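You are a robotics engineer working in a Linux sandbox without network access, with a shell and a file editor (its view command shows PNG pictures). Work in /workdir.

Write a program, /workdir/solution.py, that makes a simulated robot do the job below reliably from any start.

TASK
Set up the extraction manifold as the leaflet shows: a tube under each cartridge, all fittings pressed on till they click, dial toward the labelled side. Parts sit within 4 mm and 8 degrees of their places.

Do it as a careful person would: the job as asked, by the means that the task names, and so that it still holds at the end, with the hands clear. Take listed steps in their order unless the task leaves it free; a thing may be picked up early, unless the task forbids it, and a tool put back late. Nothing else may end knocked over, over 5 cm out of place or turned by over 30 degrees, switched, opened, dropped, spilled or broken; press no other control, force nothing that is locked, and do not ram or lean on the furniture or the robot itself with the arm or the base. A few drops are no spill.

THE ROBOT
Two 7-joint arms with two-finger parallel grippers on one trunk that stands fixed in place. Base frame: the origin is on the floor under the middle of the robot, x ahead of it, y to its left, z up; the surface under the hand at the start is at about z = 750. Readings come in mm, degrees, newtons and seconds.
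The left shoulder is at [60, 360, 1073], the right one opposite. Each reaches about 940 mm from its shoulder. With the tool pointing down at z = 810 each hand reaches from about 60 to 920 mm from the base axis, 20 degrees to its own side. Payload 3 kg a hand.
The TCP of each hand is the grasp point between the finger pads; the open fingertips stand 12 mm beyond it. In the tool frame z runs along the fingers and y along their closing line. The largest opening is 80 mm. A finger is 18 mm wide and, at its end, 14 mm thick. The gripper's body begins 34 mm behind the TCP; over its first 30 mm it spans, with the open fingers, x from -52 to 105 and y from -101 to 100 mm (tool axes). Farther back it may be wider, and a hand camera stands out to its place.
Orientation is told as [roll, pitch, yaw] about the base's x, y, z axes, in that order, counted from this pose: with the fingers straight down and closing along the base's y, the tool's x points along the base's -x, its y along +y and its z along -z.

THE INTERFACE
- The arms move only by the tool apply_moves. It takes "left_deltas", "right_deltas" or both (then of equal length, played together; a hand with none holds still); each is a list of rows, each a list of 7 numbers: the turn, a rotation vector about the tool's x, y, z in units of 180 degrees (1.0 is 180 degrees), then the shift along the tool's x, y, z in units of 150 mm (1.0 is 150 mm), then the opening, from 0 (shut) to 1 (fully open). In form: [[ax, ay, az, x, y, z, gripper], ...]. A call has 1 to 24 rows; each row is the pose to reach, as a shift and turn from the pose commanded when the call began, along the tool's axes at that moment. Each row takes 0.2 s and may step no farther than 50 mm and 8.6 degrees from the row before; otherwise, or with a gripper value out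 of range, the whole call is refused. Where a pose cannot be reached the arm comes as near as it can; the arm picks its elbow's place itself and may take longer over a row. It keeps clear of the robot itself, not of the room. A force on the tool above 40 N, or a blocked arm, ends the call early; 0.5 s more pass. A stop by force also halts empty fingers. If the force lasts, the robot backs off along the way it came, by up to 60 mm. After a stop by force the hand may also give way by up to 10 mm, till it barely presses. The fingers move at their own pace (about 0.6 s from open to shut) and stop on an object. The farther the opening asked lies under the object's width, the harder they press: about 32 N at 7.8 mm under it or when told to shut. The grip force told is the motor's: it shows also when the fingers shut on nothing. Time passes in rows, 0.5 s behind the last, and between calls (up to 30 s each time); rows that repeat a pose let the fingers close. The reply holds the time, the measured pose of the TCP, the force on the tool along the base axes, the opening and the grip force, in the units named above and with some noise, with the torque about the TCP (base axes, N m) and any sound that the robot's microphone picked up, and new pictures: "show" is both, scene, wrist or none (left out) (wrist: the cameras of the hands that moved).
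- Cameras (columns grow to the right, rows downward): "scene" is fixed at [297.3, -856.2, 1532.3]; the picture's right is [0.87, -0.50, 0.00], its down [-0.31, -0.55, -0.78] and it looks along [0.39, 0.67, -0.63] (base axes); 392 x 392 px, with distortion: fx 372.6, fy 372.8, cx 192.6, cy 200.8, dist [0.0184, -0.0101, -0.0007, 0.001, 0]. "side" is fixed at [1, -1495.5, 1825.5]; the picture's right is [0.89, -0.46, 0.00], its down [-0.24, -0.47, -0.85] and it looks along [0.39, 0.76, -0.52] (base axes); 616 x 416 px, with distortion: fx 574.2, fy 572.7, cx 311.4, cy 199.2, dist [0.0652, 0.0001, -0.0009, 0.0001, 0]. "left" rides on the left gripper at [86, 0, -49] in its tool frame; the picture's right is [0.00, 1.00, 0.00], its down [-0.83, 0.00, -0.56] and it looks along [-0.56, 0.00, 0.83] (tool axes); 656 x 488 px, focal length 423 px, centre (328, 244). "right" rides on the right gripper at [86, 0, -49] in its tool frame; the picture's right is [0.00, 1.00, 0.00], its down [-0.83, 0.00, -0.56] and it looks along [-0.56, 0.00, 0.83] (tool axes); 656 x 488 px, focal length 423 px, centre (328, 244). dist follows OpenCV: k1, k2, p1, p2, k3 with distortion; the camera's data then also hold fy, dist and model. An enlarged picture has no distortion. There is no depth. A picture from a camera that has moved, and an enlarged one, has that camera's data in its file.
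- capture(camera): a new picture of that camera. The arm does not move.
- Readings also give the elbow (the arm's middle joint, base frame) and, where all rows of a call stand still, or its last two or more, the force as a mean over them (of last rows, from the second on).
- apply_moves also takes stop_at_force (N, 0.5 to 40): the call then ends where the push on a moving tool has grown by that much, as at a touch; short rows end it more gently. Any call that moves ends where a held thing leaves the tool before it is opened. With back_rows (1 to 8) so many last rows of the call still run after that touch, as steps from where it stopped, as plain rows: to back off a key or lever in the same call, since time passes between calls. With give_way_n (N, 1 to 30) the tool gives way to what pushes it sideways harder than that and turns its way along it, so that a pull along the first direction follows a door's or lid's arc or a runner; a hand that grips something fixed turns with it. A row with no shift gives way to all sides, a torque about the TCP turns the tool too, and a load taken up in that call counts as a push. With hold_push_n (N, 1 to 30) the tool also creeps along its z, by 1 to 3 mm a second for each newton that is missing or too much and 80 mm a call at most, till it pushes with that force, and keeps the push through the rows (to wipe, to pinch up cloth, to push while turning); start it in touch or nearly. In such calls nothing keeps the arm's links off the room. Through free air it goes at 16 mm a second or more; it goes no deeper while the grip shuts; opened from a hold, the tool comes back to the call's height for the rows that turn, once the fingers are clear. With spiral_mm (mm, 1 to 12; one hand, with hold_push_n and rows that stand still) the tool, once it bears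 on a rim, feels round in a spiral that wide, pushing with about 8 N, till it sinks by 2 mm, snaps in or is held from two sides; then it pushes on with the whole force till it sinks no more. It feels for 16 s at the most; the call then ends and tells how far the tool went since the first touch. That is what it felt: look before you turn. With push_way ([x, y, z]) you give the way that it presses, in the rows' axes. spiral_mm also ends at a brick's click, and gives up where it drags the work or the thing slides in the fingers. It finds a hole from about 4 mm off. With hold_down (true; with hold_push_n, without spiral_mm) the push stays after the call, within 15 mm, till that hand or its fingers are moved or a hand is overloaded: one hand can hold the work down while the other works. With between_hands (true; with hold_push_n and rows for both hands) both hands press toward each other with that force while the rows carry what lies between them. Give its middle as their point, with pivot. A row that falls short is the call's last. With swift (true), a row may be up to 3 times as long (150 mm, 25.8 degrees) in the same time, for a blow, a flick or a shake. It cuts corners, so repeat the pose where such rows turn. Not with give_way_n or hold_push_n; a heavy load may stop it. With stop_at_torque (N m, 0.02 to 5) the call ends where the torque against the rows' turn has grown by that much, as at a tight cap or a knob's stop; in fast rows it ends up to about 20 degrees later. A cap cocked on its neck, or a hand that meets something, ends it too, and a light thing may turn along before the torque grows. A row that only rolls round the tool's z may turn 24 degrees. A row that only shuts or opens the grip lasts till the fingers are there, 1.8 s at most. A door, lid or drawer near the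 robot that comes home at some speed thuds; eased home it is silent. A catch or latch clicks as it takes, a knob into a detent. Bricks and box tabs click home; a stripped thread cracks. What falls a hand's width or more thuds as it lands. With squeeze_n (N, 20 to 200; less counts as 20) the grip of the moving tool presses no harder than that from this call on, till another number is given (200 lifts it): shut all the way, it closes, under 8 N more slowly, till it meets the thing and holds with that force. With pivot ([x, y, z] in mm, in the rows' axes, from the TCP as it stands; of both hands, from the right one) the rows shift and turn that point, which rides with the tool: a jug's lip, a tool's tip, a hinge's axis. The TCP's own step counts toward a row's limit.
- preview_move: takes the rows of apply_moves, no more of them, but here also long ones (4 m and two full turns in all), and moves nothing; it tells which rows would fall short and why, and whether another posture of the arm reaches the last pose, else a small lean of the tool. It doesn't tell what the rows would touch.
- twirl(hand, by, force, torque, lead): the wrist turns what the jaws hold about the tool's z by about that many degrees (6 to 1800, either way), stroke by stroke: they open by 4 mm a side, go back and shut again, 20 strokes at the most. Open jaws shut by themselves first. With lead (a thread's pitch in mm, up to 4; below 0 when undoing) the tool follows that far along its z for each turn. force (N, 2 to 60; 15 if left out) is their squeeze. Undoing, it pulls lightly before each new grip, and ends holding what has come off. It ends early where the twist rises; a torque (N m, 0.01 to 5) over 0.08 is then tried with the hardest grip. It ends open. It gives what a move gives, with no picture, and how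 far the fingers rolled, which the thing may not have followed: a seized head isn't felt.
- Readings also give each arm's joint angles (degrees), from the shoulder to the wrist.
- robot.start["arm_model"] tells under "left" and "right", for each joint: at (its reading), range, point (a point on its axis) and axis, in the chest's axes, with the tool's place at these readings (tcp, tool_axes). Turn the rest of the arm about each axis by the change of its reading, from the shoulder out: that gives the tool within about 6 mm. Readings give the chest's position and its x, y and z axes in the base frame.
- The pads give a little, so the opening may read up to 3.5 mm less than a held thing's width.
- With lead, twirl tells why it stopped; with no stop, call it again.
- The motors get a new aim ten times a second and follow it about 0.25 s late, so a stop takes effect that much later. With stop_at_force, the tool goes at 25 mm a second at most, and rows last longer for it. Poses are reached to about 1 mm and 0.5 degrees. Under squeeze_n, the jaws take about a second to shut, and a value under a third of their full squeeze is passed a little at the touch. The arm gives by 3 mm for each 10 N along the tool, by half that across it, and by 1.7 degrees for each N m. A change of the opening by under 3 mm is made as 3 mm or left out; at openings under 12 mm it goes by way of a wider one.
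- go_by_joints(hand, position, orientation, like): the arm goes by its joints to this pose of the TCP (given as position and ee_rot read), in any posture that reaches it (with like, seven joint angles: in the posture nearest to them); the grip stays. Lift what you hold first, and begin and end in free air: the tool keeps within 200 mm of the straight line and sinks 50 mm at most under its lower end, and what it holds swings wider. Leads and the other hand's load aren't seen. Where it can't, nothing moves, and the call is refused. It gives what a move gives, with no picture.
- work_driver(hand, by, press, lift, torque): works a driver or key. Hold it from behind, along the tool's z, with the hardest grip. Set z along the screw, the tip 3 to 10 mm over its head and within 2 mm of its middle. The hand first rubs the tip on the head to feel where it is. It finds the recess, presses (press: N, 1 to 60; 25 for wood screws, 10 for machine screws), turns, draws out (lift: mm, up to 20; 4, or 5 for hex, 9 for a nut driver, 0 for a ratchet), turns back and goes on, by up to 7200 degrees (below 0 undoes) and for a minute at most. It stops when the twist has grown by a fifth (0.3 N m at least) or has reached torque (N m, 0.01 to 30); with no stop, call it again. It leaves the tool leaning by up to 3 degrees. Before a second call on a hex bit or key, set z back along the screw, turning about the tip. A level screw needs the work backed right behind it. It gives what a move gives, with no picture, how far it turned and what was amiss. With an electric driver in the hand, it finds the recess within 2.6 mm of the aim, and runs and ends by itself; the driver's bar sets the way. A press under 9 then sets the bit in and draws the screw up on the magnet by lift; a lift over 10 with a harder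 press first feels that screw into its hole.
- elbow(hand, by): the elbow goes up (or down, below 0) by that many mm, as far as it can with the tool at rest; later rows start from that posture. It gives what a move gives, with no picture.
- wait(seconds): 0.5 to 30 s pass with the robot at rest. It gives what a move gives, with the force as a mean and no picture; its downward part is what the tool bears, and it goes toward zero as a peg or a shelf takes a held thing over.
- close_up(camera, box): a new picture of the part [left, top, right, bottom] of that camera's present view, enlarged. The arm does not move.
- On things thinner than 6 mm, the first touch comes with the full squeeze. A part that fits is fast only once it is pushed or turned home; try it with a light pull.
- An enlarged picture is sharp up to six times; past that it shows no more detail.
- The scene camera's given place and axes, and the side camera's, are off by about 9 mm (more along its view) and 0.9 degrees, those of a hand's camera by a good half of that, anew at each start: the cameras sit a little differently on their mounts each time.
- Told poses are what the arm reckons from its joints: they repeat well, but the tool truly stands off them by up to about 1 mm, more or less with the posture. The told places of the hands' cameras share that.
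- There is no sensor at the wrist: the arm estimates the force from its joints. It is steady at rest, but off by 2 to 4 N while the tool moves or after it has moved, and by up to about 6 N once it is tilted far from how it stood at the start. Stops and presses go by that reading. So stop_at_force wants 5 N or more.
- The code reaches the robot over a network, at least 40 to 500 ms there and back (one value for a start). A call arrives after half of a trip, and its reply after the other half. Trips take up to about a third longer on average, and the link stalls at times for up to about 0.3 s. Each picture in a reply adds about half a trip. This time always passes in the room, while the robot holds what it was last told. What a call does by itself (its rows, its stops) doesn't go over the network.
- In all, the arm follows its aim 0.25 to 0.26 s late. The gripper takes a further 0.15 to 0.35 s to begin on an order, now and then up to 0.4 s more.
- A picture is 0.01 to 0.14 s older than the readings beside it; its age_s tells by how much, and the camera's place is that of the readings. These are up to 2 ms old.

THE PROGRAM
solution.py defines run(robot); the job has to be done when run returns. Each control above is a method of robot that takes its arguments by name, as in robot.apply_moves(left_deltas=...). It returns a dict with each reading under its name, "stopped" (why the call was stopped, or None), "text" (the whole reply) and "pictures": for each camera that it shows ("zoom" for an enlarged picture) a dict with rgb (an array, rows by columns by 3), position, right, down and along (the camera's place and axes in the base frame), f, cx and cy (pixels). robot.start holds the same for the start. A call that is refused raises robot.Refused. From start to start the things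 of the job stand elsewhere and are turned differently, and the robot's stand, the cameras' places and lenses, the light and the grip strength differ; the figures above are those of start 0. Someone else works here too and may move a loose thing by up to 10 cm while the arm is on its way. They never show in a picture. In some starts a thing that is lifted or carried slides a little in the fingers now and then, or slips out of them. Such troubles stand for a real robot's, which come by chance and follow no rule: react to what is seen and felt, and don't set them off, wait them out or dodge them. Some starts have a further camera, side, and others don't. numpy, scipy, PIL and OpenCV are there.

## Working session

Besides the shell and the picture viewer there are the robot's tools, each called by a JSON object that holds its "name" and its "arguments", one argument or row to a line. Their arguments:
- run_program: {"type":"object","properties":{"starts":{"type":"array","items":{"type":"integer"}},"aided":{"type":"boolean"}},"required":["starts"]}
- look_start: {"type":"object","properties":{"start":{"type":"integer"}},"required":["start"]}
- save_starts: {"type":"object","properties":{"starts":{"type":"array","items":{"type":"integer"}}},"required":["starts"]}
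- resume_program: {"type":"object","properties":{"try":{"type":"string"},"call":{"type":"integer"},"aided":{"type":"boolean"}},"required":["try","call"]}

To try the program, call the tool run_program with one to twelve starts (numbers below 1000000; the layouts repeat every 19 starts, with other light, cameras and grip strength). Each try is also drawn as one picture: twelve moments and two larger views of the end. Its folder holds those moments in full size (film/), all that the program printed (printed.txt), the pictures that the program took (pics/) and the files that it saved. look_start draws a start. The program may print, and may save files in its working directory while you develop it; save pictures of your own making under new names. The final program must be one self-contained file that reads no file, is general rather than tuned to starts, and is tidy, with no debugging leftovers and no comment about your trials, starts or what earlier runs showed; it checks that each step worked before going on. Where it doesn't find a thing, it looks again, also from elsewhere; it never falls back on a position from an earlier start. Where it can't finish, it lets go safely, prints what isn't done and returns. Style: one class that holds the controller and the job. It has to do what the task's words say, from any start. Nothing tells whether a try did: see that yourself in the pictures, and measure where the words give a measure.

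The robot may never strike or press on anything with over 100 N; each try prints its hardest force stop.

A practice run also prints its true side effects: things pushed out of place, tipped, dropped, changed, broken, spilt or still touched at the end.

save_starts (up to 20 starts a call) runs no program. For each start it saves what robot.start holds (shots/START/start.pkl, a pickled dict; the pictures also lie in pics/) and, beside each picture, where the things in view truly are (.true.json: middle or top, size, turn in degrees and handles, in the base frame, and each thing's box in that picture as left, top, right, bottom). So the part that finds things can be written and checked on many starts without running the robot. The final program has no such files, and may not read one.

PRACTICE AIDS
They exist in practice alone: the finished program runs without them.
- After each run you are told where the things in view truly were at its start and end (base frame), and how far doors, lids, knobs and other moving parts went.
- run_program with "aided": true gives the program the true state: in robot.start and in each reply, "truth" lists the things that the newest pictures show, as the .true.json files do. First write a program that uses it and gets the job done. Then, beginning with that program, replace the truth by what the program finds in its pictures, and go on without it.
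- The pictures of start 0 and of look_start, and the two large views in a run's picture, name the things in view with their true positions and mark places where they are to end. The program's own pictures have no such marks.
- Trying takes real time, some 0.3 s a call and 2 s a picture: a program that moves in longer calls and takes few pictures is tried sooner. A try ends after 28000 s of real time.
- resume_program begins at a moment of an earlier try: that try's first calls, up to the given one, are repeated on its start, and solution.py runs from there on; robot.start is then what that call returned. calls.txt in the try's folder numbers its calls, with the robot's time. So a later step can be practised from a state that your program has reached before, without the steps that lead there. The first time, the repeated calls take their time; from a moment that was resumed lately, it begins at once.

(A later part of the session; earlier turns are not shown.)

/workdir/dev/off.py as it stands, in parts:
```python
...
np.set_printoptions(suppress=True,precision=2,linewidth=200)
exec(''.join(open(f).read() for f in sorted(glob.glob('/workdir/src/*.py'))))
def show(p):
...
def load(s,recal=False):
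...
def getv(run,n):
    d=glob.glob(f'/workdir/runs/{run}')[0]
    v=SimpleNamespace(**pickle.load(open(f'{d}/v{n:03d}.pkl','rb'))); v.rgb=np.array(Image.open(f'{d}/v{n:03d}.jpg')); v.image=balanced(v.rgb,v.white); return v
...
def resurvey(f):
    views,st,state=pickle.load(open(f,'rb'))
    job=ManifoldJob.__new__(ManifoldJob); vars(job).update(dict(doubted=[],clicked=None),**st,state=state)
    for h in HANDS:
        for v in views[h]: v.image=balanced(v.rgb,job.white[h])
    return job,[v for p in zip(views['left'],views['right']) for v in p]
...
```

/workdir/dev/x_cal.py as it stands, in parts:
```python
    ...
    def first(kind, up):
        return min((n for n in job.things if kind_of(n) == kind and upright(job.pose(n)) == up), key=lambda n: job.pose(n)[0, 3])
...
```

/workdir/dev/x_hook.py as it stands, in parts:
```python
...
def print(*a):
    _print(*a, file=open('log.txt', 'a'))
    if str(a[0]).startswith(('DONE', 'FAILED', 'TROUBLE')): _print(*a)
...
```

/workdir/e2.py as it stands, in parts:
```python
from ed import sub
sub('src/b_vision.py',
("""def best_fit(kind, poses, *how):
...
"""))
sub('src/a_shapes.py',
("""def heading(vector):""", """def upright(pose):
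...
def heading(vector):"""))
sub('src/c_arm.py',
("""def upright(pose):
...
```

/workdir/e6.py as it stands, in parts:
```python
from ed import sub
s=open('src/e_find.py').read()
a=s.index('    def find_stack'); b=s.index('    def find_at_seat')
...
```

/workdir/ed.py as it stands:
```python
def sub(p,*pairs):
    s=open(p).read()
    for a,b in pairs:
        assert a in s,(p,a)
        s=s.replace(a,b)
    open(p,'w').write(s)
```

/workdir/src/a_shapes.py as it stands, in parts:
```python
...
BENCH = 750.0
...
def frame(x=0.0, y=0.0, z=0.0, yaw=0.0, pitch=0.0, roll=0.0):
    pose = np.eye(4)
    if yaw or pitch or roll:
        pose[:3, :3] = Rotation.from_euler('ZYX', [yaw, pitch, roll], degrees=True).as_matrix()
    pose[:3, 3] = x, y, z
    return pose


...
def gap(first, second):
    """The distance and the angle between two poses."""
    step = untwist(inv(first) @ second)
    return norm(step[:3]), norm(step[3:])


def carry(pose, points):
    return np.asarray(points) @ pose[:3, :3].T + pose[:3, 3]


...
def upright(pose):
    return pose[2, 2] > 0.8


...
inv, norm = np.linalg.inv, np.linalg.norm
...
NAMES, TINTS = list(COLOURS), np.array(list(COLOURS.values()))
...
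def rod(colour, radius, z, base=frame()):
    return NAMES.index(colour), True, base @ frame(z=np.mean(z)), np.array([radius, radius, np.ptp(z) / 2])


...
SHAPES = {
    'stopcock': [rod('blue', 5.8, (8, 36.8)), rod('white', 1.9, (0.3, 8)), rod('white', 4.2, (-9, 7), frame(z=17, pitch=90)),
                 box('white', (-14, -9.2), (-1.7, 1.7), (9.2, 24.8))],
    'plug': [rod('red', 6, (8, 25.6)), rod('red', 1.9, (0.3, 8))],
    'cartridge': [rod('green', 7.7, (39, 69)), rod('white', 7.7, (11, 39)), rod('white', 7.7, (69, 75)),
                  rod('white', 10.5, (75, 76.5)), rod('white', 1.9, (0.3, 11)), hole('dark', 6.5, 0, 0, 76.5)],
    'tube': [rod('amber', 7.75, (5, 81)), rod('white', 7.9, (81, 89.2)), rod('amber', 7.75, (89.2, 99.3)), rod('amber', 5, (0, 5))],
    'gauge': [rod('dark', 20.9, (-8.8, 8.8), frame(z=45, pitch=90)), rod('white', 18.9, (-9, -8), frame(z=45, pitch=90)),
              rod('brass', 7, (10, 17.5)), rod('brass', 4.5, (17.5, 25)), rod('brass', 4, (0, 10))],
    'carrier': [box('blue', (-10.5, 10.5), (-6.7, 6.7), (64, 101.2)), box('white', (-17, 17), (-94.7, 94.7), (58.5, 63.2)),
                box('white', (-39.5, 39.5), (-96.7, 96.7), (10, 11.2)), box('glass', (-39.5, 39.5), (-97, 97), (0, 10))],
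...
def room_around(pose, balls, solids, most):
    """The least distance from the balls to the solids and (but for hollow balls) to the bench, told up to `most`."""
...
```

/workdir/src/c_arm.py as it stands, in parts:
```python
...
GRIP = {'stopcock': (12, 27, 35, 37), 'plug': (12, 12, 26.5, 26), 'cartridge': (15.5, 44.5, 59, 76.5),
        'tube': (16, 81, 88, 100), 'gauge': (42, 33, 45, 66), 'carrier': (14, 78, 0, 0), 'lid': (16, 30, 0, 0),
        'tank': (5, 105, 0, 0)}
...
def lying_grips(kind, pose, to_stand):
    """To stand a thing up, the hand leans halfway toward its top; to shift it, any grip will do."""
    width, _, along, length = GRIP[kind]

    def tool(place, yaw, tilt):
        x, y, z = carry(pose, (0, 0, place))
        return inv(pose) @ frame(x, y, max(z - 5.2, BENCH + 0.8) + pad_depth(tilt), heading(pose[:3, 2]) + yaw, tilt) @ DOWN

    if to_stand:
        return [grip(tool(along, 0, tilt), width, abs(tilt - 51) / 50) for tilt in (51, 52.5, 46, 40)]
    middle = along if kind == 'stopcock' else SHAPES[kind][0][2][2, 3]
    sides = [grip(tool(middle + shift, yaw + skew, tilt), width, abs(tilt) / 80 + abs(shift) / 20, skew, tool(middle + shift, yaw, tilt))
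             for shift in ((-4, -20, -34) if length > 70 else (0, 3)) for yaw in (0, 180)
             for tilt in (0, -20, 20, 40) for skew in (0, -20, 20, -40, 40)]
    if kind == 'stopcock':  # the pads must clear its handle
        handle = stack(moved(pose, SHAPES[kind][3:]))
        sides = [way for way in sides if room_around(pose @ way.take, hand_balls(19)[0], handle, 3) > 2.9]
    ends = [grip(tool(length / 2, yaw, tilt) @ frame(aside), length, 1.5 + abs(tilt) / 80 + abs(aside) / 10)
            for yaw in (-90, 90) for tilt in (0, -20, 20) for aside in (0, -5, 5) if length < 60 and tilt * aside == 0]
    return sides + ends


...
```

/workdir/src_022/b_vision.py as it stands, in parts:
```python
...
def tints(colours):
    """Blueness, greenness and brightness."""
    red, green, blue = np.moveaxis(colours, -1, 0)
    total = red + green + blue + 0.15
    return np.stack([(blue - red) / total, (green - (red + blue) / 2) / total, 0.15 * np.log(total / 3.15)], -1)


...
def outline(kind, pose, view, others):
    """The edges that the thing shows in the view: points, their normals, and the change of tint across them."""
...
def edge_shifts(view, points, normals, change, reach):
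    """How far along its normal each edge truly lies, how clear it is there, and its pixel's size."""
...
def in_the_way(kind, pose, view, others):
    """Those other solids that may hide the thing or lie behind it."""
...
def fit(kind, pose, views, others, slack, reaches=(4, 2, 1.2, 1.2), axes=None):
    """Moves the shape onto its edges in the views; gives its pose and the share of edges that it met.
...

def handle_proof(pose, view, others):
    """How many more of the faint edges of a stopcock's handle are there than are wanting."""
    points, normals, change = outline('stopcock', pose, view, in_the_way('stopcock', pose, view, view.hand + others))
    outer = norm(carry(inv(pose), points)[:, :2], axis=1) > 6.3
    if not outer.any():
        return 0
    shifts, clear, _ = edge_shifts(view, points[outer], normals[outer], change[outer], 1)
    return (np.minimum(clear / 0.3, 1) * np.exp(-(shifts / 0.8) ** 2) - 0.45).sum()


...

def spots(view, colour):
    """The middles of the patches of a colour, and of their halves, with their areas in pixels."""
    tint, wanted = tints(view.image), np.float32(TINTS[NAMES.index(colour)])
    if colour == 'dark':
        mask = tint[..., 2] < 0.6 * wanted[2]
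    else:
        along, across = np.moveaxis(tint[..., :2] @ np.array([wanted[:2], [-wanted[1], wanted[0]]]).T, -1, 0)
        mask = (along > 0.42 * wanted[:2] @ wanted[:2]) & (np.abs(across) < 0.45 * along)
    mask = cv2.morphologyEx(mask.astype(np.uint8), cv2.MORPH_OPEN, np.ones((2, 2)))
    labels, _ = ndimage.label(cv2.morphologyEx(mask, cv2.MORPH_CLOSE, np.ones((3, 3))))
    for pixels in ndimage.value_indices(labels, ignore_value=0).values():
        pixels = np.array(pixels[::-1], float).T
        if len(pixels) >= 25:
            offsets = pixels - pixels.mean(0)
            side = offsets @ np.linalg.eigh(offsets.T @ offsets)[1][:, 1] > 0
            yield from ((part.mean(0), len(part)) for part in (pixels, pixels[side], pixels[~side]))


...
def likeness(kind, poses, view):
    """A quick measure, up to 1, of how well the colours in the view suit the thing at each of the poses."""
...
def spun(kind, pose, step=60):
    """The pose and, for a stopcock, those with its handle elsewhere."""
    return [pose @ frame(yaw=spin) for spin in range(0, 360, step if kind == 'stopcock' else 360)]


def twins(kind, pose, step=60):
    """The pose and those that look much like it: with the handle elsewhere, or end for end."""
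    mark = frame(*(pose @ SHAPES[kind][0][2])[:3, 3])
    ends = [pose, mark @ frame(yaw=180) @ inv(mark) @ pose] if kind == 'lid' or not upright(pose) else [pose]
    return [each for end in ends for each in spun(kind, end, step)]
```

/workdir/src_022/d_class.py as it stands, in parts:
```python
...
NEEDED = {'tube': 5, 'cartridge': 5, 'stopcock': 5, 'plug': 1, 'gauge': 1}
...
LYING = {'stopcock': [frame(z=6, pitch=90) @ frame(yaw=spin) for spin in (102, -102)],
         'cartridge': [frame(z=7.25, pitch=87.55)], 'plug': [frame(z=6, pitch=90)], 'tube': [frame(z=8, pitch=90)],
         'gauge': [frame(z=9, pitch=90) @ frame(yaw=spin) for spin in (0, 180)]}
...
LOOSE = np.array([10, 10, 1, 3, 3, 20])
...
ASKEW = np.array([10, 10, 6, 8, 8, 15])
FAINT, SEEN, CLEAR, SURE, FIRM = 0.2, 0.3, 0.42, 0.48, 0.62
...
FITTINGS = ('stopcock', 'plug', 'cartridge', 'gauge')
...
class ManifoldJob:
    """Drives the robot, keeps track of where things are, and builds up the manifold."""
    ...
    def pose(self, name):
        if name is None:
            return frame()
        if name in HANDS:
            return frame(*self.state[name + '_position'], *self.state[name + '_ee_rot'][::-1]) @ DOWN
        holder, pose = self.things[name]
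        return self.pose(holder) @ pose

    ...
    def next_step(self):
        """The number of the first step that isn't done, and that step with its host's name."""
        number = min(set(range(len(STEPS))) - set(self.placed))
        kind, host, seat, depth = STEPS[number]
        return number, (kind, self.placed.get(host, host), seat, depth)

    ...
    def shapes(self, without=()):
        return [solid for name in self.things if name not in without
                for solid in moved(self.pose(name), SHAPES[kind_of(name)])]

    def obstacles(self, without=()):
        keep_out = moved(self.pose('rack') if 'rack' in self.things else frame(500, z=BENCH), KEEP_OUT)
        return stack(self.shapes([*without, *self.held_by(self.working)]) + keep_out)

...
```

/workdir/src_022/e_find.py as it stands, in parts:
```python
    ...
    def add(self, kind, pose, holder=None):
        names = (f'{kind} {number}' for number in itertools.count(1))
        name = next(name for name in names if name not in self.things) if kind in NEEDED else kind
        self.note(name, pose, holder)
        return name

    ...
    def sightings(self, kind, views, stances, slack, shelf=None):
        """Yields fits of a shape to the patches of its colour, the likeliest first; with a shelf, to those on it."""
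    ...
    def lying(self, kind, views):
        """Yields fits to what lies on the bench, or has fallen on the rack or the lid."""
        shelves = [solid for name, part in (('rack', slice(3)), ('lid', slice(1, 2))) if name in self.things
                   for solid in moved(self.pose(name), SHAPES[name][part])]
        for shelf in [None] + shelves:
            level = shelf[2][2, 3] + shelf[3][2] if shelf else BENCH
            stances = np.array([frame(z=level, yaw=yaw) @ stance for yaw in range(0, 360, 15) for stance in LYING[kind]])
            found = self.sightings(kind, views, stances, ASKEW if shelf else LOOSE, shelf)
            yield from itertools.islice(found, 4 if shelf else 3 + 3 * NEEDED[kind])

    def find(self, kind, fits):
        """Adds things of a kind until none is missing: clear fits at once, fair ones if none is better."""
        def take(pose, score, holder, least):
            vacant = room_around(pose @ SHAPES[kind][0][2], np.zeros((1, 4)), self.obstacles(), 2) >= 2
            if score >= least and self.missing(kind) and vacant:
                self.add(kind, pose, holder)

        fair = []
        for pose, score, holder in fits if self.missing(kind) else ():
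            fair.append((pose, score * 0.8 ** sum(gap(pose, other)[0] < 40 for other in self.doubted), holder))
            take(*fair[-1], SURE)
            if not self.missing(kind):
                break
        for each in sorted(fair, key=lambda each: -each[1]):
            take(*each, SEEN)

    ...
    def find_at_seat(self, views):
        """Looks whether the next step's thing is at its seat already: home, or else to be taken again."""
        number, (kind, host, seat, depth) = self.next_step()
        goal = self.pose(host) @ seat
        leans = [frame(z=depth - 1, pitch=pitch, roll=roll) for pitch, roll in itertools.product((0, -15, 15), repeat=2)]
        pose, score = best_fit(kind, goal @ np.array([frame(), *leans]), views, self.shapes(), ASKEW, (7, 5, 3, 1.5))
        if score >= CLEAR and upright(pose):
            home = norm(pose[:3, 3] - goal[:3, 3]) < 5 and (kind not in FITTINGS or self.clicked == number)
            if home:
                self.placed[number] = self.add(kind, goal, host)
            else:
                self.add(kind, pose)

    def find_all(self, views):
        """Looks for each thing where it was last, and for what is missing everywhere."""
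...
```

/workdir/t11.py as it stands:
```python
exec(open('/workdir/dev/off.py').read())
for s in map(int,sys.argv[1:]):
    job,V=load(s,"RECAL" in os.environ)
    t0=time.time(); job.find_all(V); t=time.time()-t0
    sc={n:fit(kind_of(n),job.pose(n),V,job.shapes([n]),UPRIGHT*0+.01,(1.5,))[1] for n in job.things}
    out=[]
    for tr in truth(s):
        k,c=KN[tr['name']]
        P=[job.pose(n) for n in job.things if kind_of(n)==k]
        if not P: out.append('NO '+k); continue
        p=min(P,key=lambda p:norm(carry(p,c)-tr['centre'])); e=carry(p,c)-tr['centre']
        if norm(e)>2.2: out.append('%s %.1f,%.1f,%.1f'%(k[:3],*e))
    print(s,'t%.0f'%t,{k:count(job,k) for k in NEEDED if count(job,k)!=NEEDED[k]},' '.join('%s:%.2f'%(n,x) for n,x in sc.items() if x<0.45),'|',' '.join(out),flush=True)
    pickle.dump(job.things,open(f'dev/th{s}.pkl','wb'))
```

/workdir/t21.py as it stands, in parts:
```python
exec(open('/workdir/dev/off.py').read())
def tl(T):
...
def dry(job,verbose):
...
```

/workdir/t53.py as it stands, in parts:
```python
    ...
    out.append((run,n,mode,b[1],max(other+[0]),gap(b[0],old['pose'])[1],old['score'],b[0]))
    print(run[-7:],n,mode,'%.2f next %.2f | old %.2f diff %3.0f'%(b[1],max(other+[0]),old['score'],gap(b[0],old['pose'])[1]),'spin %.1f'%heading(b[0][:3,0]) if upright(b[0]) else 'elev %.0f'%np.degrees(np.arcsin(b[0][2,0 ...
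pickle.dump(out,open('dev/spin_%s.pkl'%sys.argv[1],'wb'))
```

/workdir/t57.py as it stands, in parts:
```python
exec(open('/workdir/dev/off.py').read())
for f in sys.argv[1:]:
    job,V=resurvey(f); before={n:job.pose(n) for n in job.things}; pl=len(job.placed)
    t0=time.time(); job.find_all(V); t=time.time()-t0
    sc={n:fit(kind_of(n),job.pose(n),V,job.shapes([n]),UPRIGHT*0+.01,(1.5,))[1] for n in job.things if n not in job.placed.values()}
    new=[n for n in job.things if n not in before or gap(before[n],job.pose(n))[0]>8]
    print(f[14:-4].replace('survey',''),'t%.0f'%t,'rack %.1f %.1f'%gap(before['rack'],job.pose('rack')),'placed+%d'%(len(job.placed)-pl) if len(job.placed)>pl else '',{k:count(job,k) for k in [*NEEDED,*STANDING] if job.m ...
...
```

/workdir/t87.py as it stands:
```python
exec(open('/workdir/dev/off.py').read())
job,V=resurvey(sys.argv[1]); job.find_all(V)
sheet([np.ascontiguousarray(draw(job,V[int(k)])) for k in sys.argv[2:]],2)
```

View /workdir/v.png

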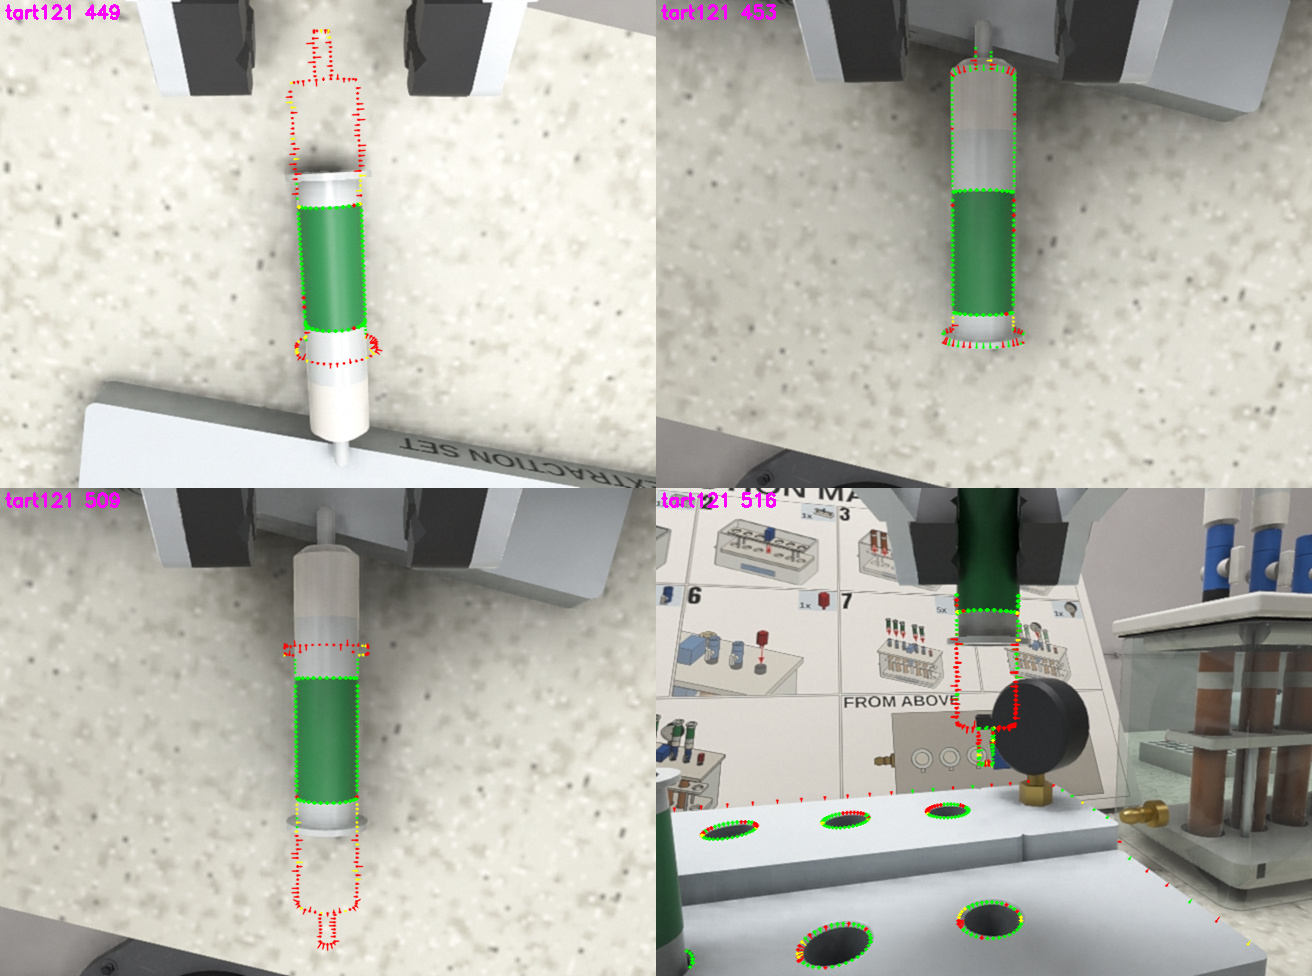

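```bash
cd /workdir; export OMP_NUM_THREADS=1; cat > e7.py <<'E'
from ed import sub
s=open('src/b_vision.py').read()
a=s.index('def handle_proof'); b=s.index('def spots')
s=s[:a]+'''def faint_proof(kind, pose, view, others):
    """How many more of the faint edges of a stopcock's handle, or of a cartridge's ends, are there than are wanting."""
    points, normals, change = outline(kind, pose, view, in_the_way(kind, pose, view, view.hand + others))
    faint = norm(carry(inv(pose), points)[:, :2], axis=1) > 6.3 if kind == 'stopcock' else ~change.any(1)
    if not faint.any():
        return 0
    shifts, clear, _ = edge_shifts(view, points[faint], normals[faint], change[faint], 1)
    return (np.minimum(clear / 0.3, 1) * np.exp(-(shifts / 0.8) ** 2) - 0.45).sum()


def best_fit(kind, poses, views, others, *how):
    """The best of the fits from several poses; in doubt, the one that is turned like the first."""
    def merit(each):
        proofs = [faint_proof(kind, each[0], view, others) for view in views] if kind in ('stopcock', 'cartridge') else 0
        return each[1] + np.mean(proofs) / 100 - gap(each[0], poses[0])[1] / 9000

    fits = [fit(kind, pose, views, others, *how) for pose in poses]
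    return max(fits, key=merit) if len(fits) > 1 else fits[0]


'''+s[b:]
open('src/b_vision.py','w').write(s)
E
python e7.py; cat > t89.py <<'E'
exec(open('/workdir/dev/off.py').read())
def flip(kind,pose):
    mark=frame(z=(SHAPES[kind][0][2])[2,3]); return pose@mark@frame(roll=180)@inv(mark)
def slope(p): return np.degrees(np.arcsin(p[2,2]))
n=0
for f in sorted(glob.glob('runs/02[0-2]*/v*.pkl')):
    d=pickle.load(open(f,'rb')); F=d['fits']
    if len(F)!=1 or F[0]['kind']!=sys.argv[1] or upright(F[0]['before']) or F[0]['axes'] is not None or F[0]['reaches'][0]!=6: continue
    run=f.split('/')[1]; v=getv(run,d['number']); F=F[0]; k=F['kind']; p=F['before']
    if run=='022_start121' and 460<d['number']<505: continue
    poses=twins(k,p)
    a,sa=best_fit(k,poses,[v],F['others'],LOOSE*[1,1,.2,.5,.5,1],(6,4,2,1.2,1.2))
    b,sb=best_fit(k,spun(k,a)+spun(k,flip(k,a)),[v],F['others'],ASKEW*[1,1,.5,1,1,1],(5,3,2,1.2,1.2))
    m=lambda q:(q@SHAPES[k][0][2])[:3,3]
    pr=lambda q:faint_proof(k,q,v,F['others'])
    print(run[2:].replace('_start','/'),d['number'],'old %.2f'%F['score'],'| a %.2f p%.0f s%.1f z%.1f turn%.0f'%(sa,pr(a),slope(a),m(a)[2],np.degrees(np.arccos(np.clip(a[:3,2]@F['pose'][:3,2],-1,1)))),'| b %.2f p%.0f s%.1f z%.1f d%.1f turn%.0f'%(sb,pr(b),slope(b),m(b)[2],norm(m(b)-m(a)),np.degrees(np.arccos(np.clip(a[:3,2]@b[:3,2],-1,1)))))
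E
python t89.py cartridge | tail -70
```

```text
1/114 695 old 0.78 | a 0.80 p31 s3.8 z760.4 turn0 | b 0.82 p34 s3.0 z759.7 d0.8 turn1
2/110 475 old 0.79 | a 0.81 p22 s-0.0 z757.6 turn0 | b 0.83 p23 s0.4 z757.2 d0.4 turn0
2/110 515 old 0.79 | a 0.79 p19 s3.3 z759.3 turn0 | b 0.80 p22 s2.9 z758.8 d0.5 turn0
2/111 507 old 0.76 | a 0.79 p21 s3.9 z759.8 turn0 | b 0.80 p25 s3.0 z759.1 d0.8 turn1
2/111 540 old 0.81 | a 0.81 p27 s3.2 z759.7 turn0 | b 0.82 p28 s2.9 z760.0 d0.3 turn0
2/111 550 old 0.83 | a 0.82 p29 s2.4 z759.6 turn0 | b 0.82 p30 s2.5 z759.8 d0.3 turn0
2/111 553 old 0.76 | a 0.79 p8 s2.7 z759.6 turn0 | b 0.81 p5 s2.9 z759.0 d0.6 turn0
2/112 21 old 0.81 | a 0.84 p29 s3.6 z759.4 turn0 | b 0.82 p32 s3.0 z758.8 d0.6 turn1
2/112 526 old 0.80 | a 0.80 p11 s3.1 z759.2 turn0 | b 0.83 p16 s2.8 z758.9 d0.2 turn0
2/113 38 old 0.77 | a 0.75 p24 s1.9 z759.3 turn0 | b 0.79 p32 s2.7 z758.9 d0.5 turn1
2/113 47 old 0.08 | a 0.06 p-33 s2.5 z759.6 turn174 | b 0.08 p-29 s3.0 z759.6 d0.6 turn4
2/116 449 old 0.73 | a 0.75 p15 s3.4 z759.8 turn0 | b 0.79 p14 s3.5 z759.1 d0.6 turn0
2/116 485 old 0.81 | a 0.81 p33 s1.9 z760.2 turn0 | b 0.83 p33 s1.7 z759.5 d1.0 turn0
2/116 493 old 0.82 | a 0.79 p37 s2.1 z759.6 turn0 | b 0.80 p43 s2.0 z759.4 d0.2 turn0
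2/116 497 old 0.74 | a 0.67 p13 s2.5 z759.6 turn0 | b 0.78 p14 s3.1 z758.7 d0.9 turn1
2/117 464 old 0.75 | a 0.79 p27 s3.8 z759.1 turn0 | b 0.83 p31 s3.1 z757.4 d1.8 turn1
2/117 498 old 0.76 | a 0.74 p16 s3.7 z759.2 turn0 | b 0.82 p19 s3.3 z757.6 d1.6 turn0
2/118 485 old 0.83 | a 0.83 p31 s2.2 z759.3 turn0 | b 0.84 p31 s2.8 z759.0 d0.2 turn1
2/118 553 old 0.86 | a 0.85 p40 s2.7 z759.1 turn0 | b 0.85 p43 s2.3 z759.7 d0.9 turn0
2/118 561 old 0.86 | a 0.85 p45 s2.1 z759.6 turn0 | b 0.84 p41 s1.9 z759.7 d0.2 turn0
2/118 563 old 0.85 | a 0.86 p31 s2.4 z759.6 turn0 | b 0.87 p27 s2.6 z759.4 d0.1 turn0
2/118 631 old 0.82 | a 0.80 p45 s2.2 z759.7 turn0 | b 0.84 p43 s1.9 z759.3 d0.5 turn0
2/118 639 old 0.84 | a 0.85 p40 s1.9 z759.6 turn0 | b 0.85 p45 s1.9 z759.0 d0.8 turn0
2/118 643 old 0.77 | a 0.75 p4 s2.4 z759.5 turn0 | b 0.78 p2 s3.0 z759.0 d0.6 turn1
2/119 530 old 0.74 | a 0.76 p13 s2.9 z759.3 turn0 | b 0.79 p13 s2.8 z758.8 d0.5 turn0
2/119 563 old 0.81 | a 0.81 p42 s0.6 z759.8 turn0 | b 0.85 p48 s2.0 z759.1 d0.8 turn1
2/119 574 old 0.85 | a 0.84 p44 s2.0 z759.6 turn0 | b 0.85 p49 s1.8 z759.1 d0.5 turn0
2/119 576 old 0.80 | a 0.79 p8 s2.3 z759.6 turn0 | b 0.79 p3 s2.8 z759.2 d0.4 turn0
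2/120 408 old 0.82 | a 0.83 p36 s2.8 z759.7 turn0 | b 0.82 p37 s2.6 z759.4 d0.5 turn0
2/120 416 old 0.84 | a 0.86 p28 s2.5 z759.6 turn0 | b 0.84 p29 s2.6 z759.6 d0.0 turn0
2/120 419 old 0.79 | a 0.81 p12 s2.8 z759.6 turn0 | b 0.82 p13 s2.8 z759.1 d0.5 turn0
2/120 455 old 0.87 | a 0.87 p52 s1.7 z759.3 turn0 | b 0.87 p53 s2.0 z759.0 d0.4 turn0
2/120 464 old 0.83 | a 0.84 p39 s2.0 z759.6 turn0 | b 0.85 p42 s2.1 z759.0 d0.8 turn0
2/120 468 old 0.79 | a 0.78 p3 s2.4 z759.6 turn0 | b 0.79 p4 s2.8 z759.0 d0.6 turn0
2/121 449 old 0.63 | a 0.60 p-5 s1.0 z760.0 turn177 | b 0.86 p31 s-4.5 z761.1 d1.1 turn6
2/121 453 old 0.76 | a 0.78 p4 s1.5 z760.0 turn0 | b 0.84 p35 s-4.1 z760.7 d0.8 turn6
2/121 457 old 0.64 | a 0.57 p3 s1.3 z760.0 turn177 | b 0.82 p27 s-4.1 z761.1 d1.2 turn5
2/121 505 old 0.68 | a 0.56 p-8 s1.8 z760.1 turn176 | b 0.84 p29 s-3.6 z761.3 d1.2 turn5
2/121 509 old 0.71 | a 0.74 p6 s2.3 z760.1 turn175 | b 0.85 p30 s-3.8 z760.7 d0.7 turn6
2/122 20 old 0.77 | a 0.79 p-1 s3.6 z759.4 turn0 | b 0.77 p3 s2.6 z759.2 d0.2 turn1
2/122 497 old 0.81 | a 0.82 p49 s2.1 z759.4 turn0 | b 0.82 p52 s2.1 z759.8 d0.7 turn0
2/122 505 old 0.83 | a 0.81 p55 s2.3 z759.6 turn0 | b 0.82 p54 s2.3 z759.7 d0.2 turn0
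2/122 509 old 0.78 | a 0.79 p19 s2.5 z759.6 turn0 | b 0.78 p19 s2.6 z759.3 d0.3 turn0
2/123 453 old 0.04 | a 0.04 p-31 s1.1 z760.6 turn1 | b 0.04 p-29 s0.9 z760.6 d1.7 turn3
2/123 473 old 0.82 | a 0.80 p25 s3.6 z759.8 turn0 | b 0.84 p25 s3.1 z758.9 d0.9 turn0
2/123 508 old 0.72 | a 0.74 p12 s3.8 z759.7 turn0 | b 0.75 p10 s3.4 z758.7 d1.0 turn0
```

```bash
cd /workdir; export OMP_NUM_THREADS=1; cat > e7.py <<'E'
from ed import sub
sub('src/a_shapes.py',("""    'gauge': [rod('dark', 20.9, (-8.8, 8.8), frame(z=45, pitch=90)), rod('white', 18.9, (-9, -8), frame(z=45, pitch=90)),
              rod('brass', 7, (10, 17.5)), rod('brass', 4.5, (17.5, 25)), rod('brass', 4, (0, 10))],
""","""    'gauge': [rod('brass', 4, (0, 25)), rod('brass', 7, (10, 17.5)), rod('brass', 4.5, (17.5, 25)),
              rod('dark', 20.9, (-8.8, 8.8), frame(z=45, pitch=90)), rod('white', 18.9, (-9, -8), frame(z=45, pitch=90))],
"""))
sub('src/b_vision.py',("""    tint, wanted = tints(view.image), np.float32(TINTS[NAMES.index(colour)])
    if colour == 'dark':
        mask = tint[..., 2] < 0.6 * wanted[2]
    else:
        along, across = np.moveaxis(tint[..., :2] @ np.array([wanted[:2], [-wanted[1], wanted[0]]]).T, -1, 0)
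        mask = (along > 0.42 * wanted[:2] @ wanted[:2]) & (np.abs(across) < 0.45 * along)
""","""    tint, wanted = tints(view.image)[..., :2], np.float32(TINTS[NAMES.index(colour), :2])
    along, across = np.moveaxis(tint @ np.array([wanted, [-wanted[1], wanted[0]]]).T, -1, 0)
    mask = (along > 0.42 * wanted @ wanted) & (np.abs(across) < 0.45 * along)
"""))
sub('src/c_arm.py',("middle = along if kind == 'stopcock' else SHAPES","middle = along if kind in ('stopcock', 'gauge') else SHAPES"))
sub('src/e_find.py',("""        \"\"\"Yields fits to what lies on the bench, or has fallen on the rack or the lid.\"\"\"
""","""        \"\"\"Yields fits to what lies on the bench, has fallen on the rack or the lid, or is propped on something.\"\"\"
"""),
("""        for shelf in [None] + shelves:
            level = shelf[2][2, 3] + shelf[3][2] if shelf else BENCH
            stances = np.array([frame(z=level, yaw=yaw) @ stance for yaw in range(0, 360, 15) for stance in LYING[kind]])
            found = self.sightings(kind, views, stances, ASKEW if shelf else LOOSE, shelf)
            yield from itertools.islice(found, 4 if shelf else 3 + 3 * NEEDED[kind])
""","""        props = [frame(pitch=-22), frame(z=0.37 * GRIP[kind][3], pitch=22)]
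        searches = [(None, [frame()], LOOSE, 3 + 3 * NEEDED[kind]), *((shelf, [frame()], ASKEW, 4) for shelf in shelves),
                    (None, props, ASKEW, 6)]
        for shelf, slopes, slack, most in searches:
            level = shelf[2][2, 3] + shelf[3][2] if shelf else BENCH
            stances = np.array([frame(z=level, yaw=yaw) @ slope @ stance
                                for yaw in range(0, 360, 15) for slope in slopes for stance in LYING[kind]])
            yield from itertools.islice(self.sightings(kind, views, stances, slack, shelf), most)
"""))
E
python e7.py; python t57.py runs/022_start113/survey0*.pkl runs/022_start121/survey0*.pkl; python t87.py runs/022_start113/survey0458.pkl 0 2 4 6
```

```text
113/0063 t12 rack 0.3 0.0  {} gauge 1:0.42 | new cart:0.45@632,-83,756
113/0238 t13 rack 0.4 0.1  {} tank:0.37 cartridge 3:0.43 | new gaug:0.44@814,155,802
113/0328 t8 rack 0.3 0.0  {}  | new stop:0.58@659,282,756 gaug:0.52@814,156,803
113/0389 t13 rack 0.1 0.0  {} cartridge 3:0.43 | new stop:0.54@578,99,756 gaug:0.48@813,156,803
113/0458 t17 rack 0.1 0.1  {} cartridge 3:0.40 plug 1:0.43 | new stop:0.53@601,-3,753 gaug:0.42@814,155,802
121/0054 t15 rack 0.1 0.0  {} cartridge 4:0.45 cartridge 5:0.43 | new tank:0.62@767,-238,750U stop:0.52@602,-187,756
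121/0545 t3 rack 0.4 0.1  {} tank:0.38 | new cart:0.50@754,-211,921U
121/0563 t6 rack 0.4 0.0  {} tank:0.39 | new cart:0.36@681,-22,753U
121/0584 t3 rack 0.3 0.0  {} tank:0.43 cartridge 5:0.45 | new 
121/0605 t3 rack 0.4 0.0  {} tank:0.40 | new cart:0.48@754,-216,922U
```

View /workdir/v.png

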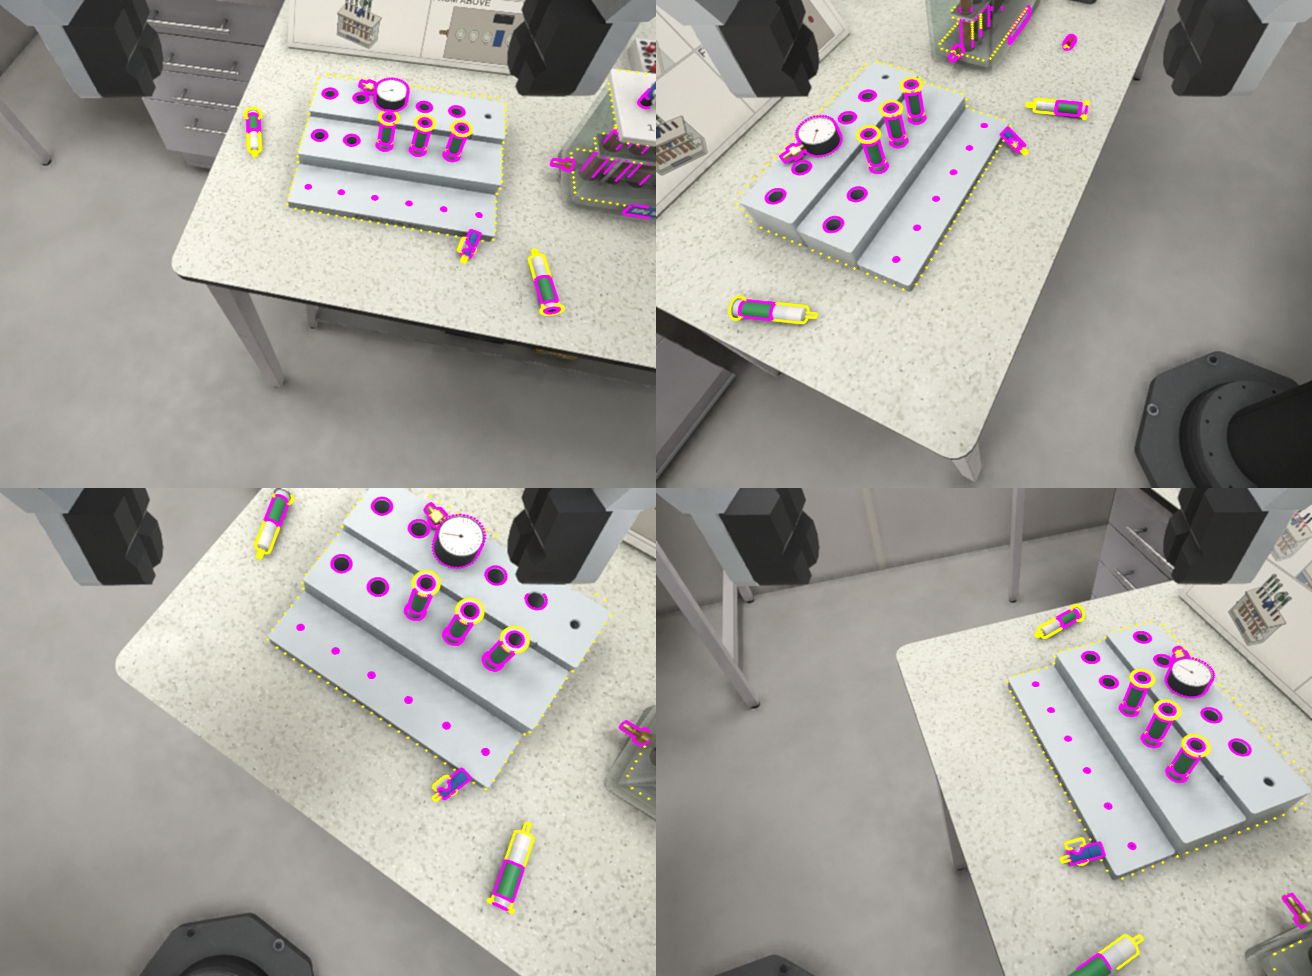

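```bash
cd /workdir; export OMP_NUM_THREADS=1; cat > t90.py <<'E'
exec(open('/workdir/dev/off.py').read())
def fas(self, views):
    number, (kind, host, seat, depth) = self.next_step()
    goal = self.pose(host) @ seat
    leans = [frame(z=depth - 1, pitch=pitch, roll=roll) for pitch, roll in itertools.product((0, -15, 15), repeat=2)]
    pose, score = best_fit(kind, goal @ np.array([frame(), *leans]), views, self.shapes(), ASKEW, (7, 5, 3, 1.5))
    l=inv(goal)@pose; mark=pose@SHAPES[kind][0][2]
    like=[likeness(kind,pose[None],v)[0] for v in views]
    print(F[5:].replace('_start','/').replace('survey',''),number,kind,'%.2f'%score,'off',l[:3,3].round(),'lean %.0f'%np.degrees(np.arccos(l[2,2])),'room %.1f'%room_around(mark,np.zeros((1,4)),self.obstacles(),20),'like %.2f %.2f'%(np.median(like),max(like)),flush=True)
    raise StopIteration
ManifoldJob.find_at_seat=fas
ManifoldJob.find_standing=lambda *a:None
ManifoldJob.find=lambda *a:None
for F in sys.argv[1:]:
    try:
        job,V=resurvey(F)
        job.find_all(V)
    except StopIteration: pass
    except Exception as e: print(F,repr(e)[:60])
E
ls runs/*/survey*.pkl > sv.txt; (python t90.py $(sed -n '1~2p' sv.txt) > o1.txt & python t90.py $(sed -n '2~2p' sv.txt) > o2.txt; wait); sort o1.txt o2.txt | awk '$4>0.25'
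```

```text
017/0/0442.pkl 10 stopcock 0.50 off [1. 2. 5.] lean 26 room 10.6 like 0.00 0.68
017/5/0368.pkl 11 stopcock 0.32 off [0. 6. 9.] lean 19 room 10.5 like 0.00 0.41
019/103/0578.pkl 15 cartridge 0.38 off [-6.  4.  7.] lean 14 room 5.2 like 0.00 0.10
019/106/0099.pkl 0 carrier 0.29 off [ -0.  -3. 114.] lean 17 room 20.0 like 0.15 0.29
019/106/0261.pkl 3 tube 0.52 off [-1.  1. -0.] lean 1 room 11.6 like 0.11 0.21
019/109/0679.pkl 16 cartridge 0.50 off [1. 2. 9.] lean 21 room 20.0 like 0.00 0.08
019/109/0757.pkl 17 cartridge 0.28 off [-6. -2. 11.] lean 9 room 20.0 like 0.00 0.27
022/121/0545.pkl 15 cartridge 0.46 off [1. 6. 8.] lean 19 room 9.0 like 0.00 0.15
022/121/0605.pkl 15 cartridge 0.49 off [2. 1. 9.] lean 14 room 6.7 like 0.00 0.15
runs/009_start0/survey.pkl AttributeError("'ManifoldJob' object has no attribute 'white
runs/009_start1/survey.pkl AttributeError("'ManifoldJob' object has no attribute 'white
runs/009_start10/survey.pkl AttributeError("'ManifoldJob' object has no attribute 'white
runs/009_start11/survey.pkl AttributeError("'ManifoldJob' object has no attribute 'white
runs/009_start2/survey.pkl AttributeError("'ManifoldJob' object has no attribute 'white
runs/009_start3/survey.pkl AttributeError("'ManifoldJob' object has no attribute 'white
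runs/009_start4/survey.pkl AttributeError("'ManifoldJob' object has no attribute 'white
runs/009_start5/survey.pkl AttributeError("'ManifoldJob' object has no attribute 'white
runs/009_start6/survey.pkl AttributeError("'ManifoldJob' object has no attribute 'white
runs/009_start7/survey.pkl AttributeError("'ManifoldJob' object has no attribute 'white
runs/009_start8/survey.pkl AttributeError("'ManifoldJob' object has no attribute 'white
runs/009_start9/survey.pkl AttributeError("'ManifoldJob' object has no attribute 'white
runs/010_start12/survey.pkl AttributeError("'ManifoldJob' object has no attribute 'white
runs/010_start13/survey.pkl AttributeError("'ManifoldJob' object has no attribute 'white
runs/010_start14/survey.pkl AttributeError("'ManifoldJob' object has no attribute 'white
runs/010_start15/survey.pkl AttributeError("'ManifoldJob' object has no attribute 'white
runs/010_start16/survey.pkl AttributeError("'ManifoldJob' object has no attribute 'white
runs/010_start17/survey.pkl AttributeError("'ManifoldJob' object has no attribute 'white
runs/010_start18/survey.pkl AttributeError("'ManifoldJob' object has no attribute 'white
```

```bash
cd /workdir; export OMP_NUM_THREADS=1; cat > e7.py <<'E'
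from ed import sub
sub('src/e_find.py',("""    def find(self, kind, fits):
""","""    def trust(self, pose):
        \"\"\"A fit counts less where close looks have shown nothing.\"\"\"
        return 0.8 ** sum(gap(pose, other)[0] < 40 for other in self.doubted)

    def find(self, kind, fits):
"""),
("score * 0.8 ** sum(gap(pose, other)[0] < 40 for other in self.doubted), holder))","score * self.trust(pose), holder))"),
("""        if score >= CLEAR and upright(pose):
            home = norm(pose[:3, 3] - goal[:3, 3]) < 5 and (kind not in FITTINGS or self.clicked == number)
            if home:
                self.placed[number] = self.add(kind, goal, host)
            else:
                self.add(kind, pose)
""","""        if score >= CLEAR and upright(pose):
            if gap(pose, goal)[0] < 5 and (kind not in FITTINGS or self.clicked == number):
                self.placed[number] = self.add(kind, goal, host)
            elif score * self.trust(pose) >= CLEAR and max(likeness(kind, pose[None], view)[0] for view in views) > 0.25:
                self.add(kind, pose)
"""))
E
python e7.py; grep -v "^runs/00\|^runs/010" sv.txt > sv2.txt; wc -l sv2.txt; (python t57.py $(sed -n '1~2p' sv2.txt) > o1.txt 2>&1 & python t57.py $(sed -n '2~2p' sv2.txt) > o2.txt 2>&1; wait) ; sort o1.txt o2.txt | grep -v " {} " | cut -c1-200; wc -l o1.txt o2.txt
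```

```text
110 sv2.txt
1/0476 t7 rack 4.7 0.8  {'stopcock': 4} tank:0.26 gauge 1:0.44 | new 
1/0492 t9 rack 4.8 0.9  {'gauge': 0} tank:0.43 | new cart:0.60@726,-75,753U stop:0.70@518,91,756
104/0453 t3 rack 1.3 0.3  {'cartridge': 4} tank:0.29 | new 
104/0588 t6 rack 0.2 0.1  {'cartridge': 4} tank:0.35 | new cart:0.41@429,-414,757
109/0679 t3 rack 0.3 0.0  {'cartridge': 4} tank:0.27 cartridge 4:0.45 | new 
109/0728 t3 rack 0.4 0.1  {'cartridge': 4} rack:0.43 tank:0.30 | new 
109/0757 t3 rack 0.4 0.1  {'cartridge': 4} tank:0.24 | new 
14/0126 t12 rack 5.0 0.7  {'stopcock': 4}  | new cart:0.55@695,11,758 stop:0.36@638,61,770
14/0266 t8 rack 5.1 0.7  {'stopcock': 4}  | new tube:0.52@798,208,755U tube:0.58@799,250,755U cart:0.64@731,82,754U cart:0.62@732,124,754U cart:0.62@732,166,754U stop:0.48@641,61,767
14/0282 t9 rack 5.0 0.7  {'stopcock': 4}  | new tube:0.56@799,207,755U tube:0.60@799,249,755U cart:0.56@731,82,754U cart:0.48@732,124,754U cart:0.53@732,166,754U stop:0.56@641,61,766 gaug:0.52@797,41,
4/0307 t8 rack 5.9 0.2  {'stopcock': 4} tank:0.28 | new 
  55 o1.txt
  55 o2.txt
 110 total
```

```bash
cd /workdir; export OMP_NUM_THREADS=1; ls -d runs/*_start1 runs/*_start14 runs/*_start4 | tr '\n' ' '; sed 's#/workdir/src/#/workdir/src_022/#' dev/off.py > dev/off_old.py; sed 's#dev/off.py#dev/off_old.py#' t57.py > t57o.py; python t57o.py runs/017_start1/survey0492.pkl runs/017_start14/survey0126.pkl runs/017_start4/survey0307.pkl; python t87.py runs/017_start1/survey0492.pkl 0 1 2 4
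```

```text
runs/004_start4 runs/005_start4 runs/006_start4 runs/007_start4 runs/008_start1 runs/008_start4 runs/009_start1 runs/009_start4 runs/010_start14 runs/011_start4 runs/012_start4 runs/013_start4 runs/014_start4 runs/015_start4 runs/016_start4 runs/017_start1 runs/017_start14 runs/017_start4 1/0492 t5 rack 4.8 0.9  {} tank:0.43 | new cart:0.60@726,-75,753U stop:0.70@518,91,756 gaug:0.62@791,-116,783U
14/0126 t10 rack 5.0 0.7  {'stopcock': 4}  | new cart:0.56@695,11,758 stop:0.36@638,61,770
4/0307 t7 rack 5.9 0.2  {'stopcock': 4} tank:0.28 | new 
```

View /workdir/v.png

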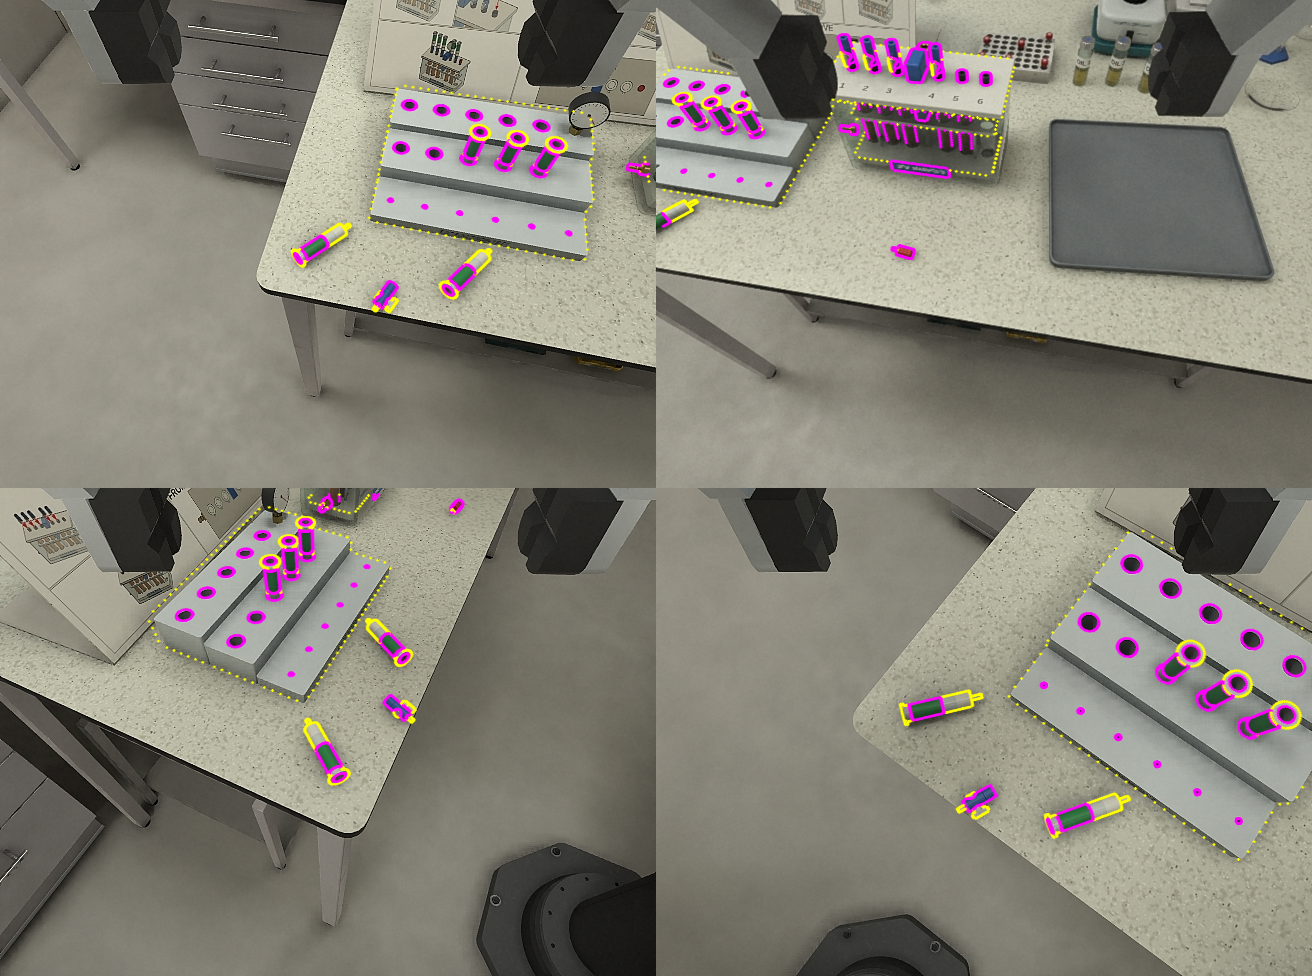

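```bash
cd /workdir; export OMP_NUM_THREADS=1; sed -i 's/self.obstacles(), 2) >= 2$/self.obstacles(), 2) > 0/' src/e_find.py; grep -n "vacant =" src/e_find.py; python t57.py runs/017_start1/survey0492.pkl; mkdir -p dev/th_old; cp dev/th*.pkl dev/th_old/; (python t11.py 0 1 2 3 4 5 6 7 8 9 > o1.txt 2>&1 & python t11.py 10 11 12 13 14 15 16 17 18 > o2.txt 2>&1; wait); cat o1.txt o2.txt | cut -c1-160
cat > t91.py <<'E'
exec(open('/workdir/dev/off.py').read())
exec(open('/workdir/t21.py').read().split("if __name__")[0].split('\n',1)[1])
job,V=resurvey(sys.argv[1]); job.find_all(V); print(dry(job,True))
E
python t91.py runs/022_start113/survey0458.pkl
```

```text
88:            vacant = room_around(pose @ SHAPES[kind][0][2], np.zeros((1, 4)), self.obstacles(), 2) > 0
1/0492 t5 rack 4.8 0.9  {} tank:0.43 | new cart:0.60@726,-75,753U stop:0.70@518,91,756 gaug:0.62@791,-116,783U
0 t10 {}  | car -1.4,-2.2,0.0 lid -2.0,-2.4,0.0
1 t7 {}  | 
2 t7 {} tank:0.44 | 
3 t24 {} tank:0.34 tube 2:0.42 gauge 1:0.44 | tub 1.3,1.8,0.8 tub 1.4,1.8,0.8 tub 1.6,1.7,0.8 sto 2.7,1.5,0.1 sto 2.8,0.6,-0.0 sto 1.8,1.5,0.2
4 t13 {}  | 
5 t7 {} tank:0.41 | 
6 t9 {} carrier:0.39 | 
7 t7 {}  | 
8 t10 {}  | 
9 t7 {}  | car -0.2,-0.3,-2.4
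10 t6 {}  | 
11 t9 {} carrier:0.44 | 
12 t10 {}  | 
13 t8 {}  | 
14 t7 {}  | tan 1.4,2.5,-0.0 tub 1.7,1.9,0.1 sto 2.6,1.9,-0.4
15 t13 {}  | lid 1.0,-2.2,-0.0
16 t12 {}  | 
17 t8 {}  | 
18 t7 {}  | 
(16, 'st4 L -13/0>-105/26 @-75,67 2.1 | st4 L -103/51>-14/-39 @0,0 0.9 | st4 R 45/0>105/-0 0.3 | pl1 R -1/0>179/-0 @-80,-17 3.3 | pl1 R 89/51>15/-39 @0,0 1.4 | pl1 R 15/0>60/-0 0.4 | ca1 R 45/-0>60/-1 0.1 | ca2 R 75/-8>76/-8 0.4 | ca5 L -170/51>-75/-34 @68,42 1.4 | ca5 R 45/0>90/-0 0.3 | ca4 L -161/-0>-71/3 @-63,-6 1.6 | ca4 R 109/51>30/-37 @68,42 1.1 | ca4 R 45/0>60/0 0.1 | ca3 R 75/-16>75/-16 0.8 | ga1 L -111/46>-29/-41 @134,2 1.5 | ga1 R 150/8>0/8 1.9')
```

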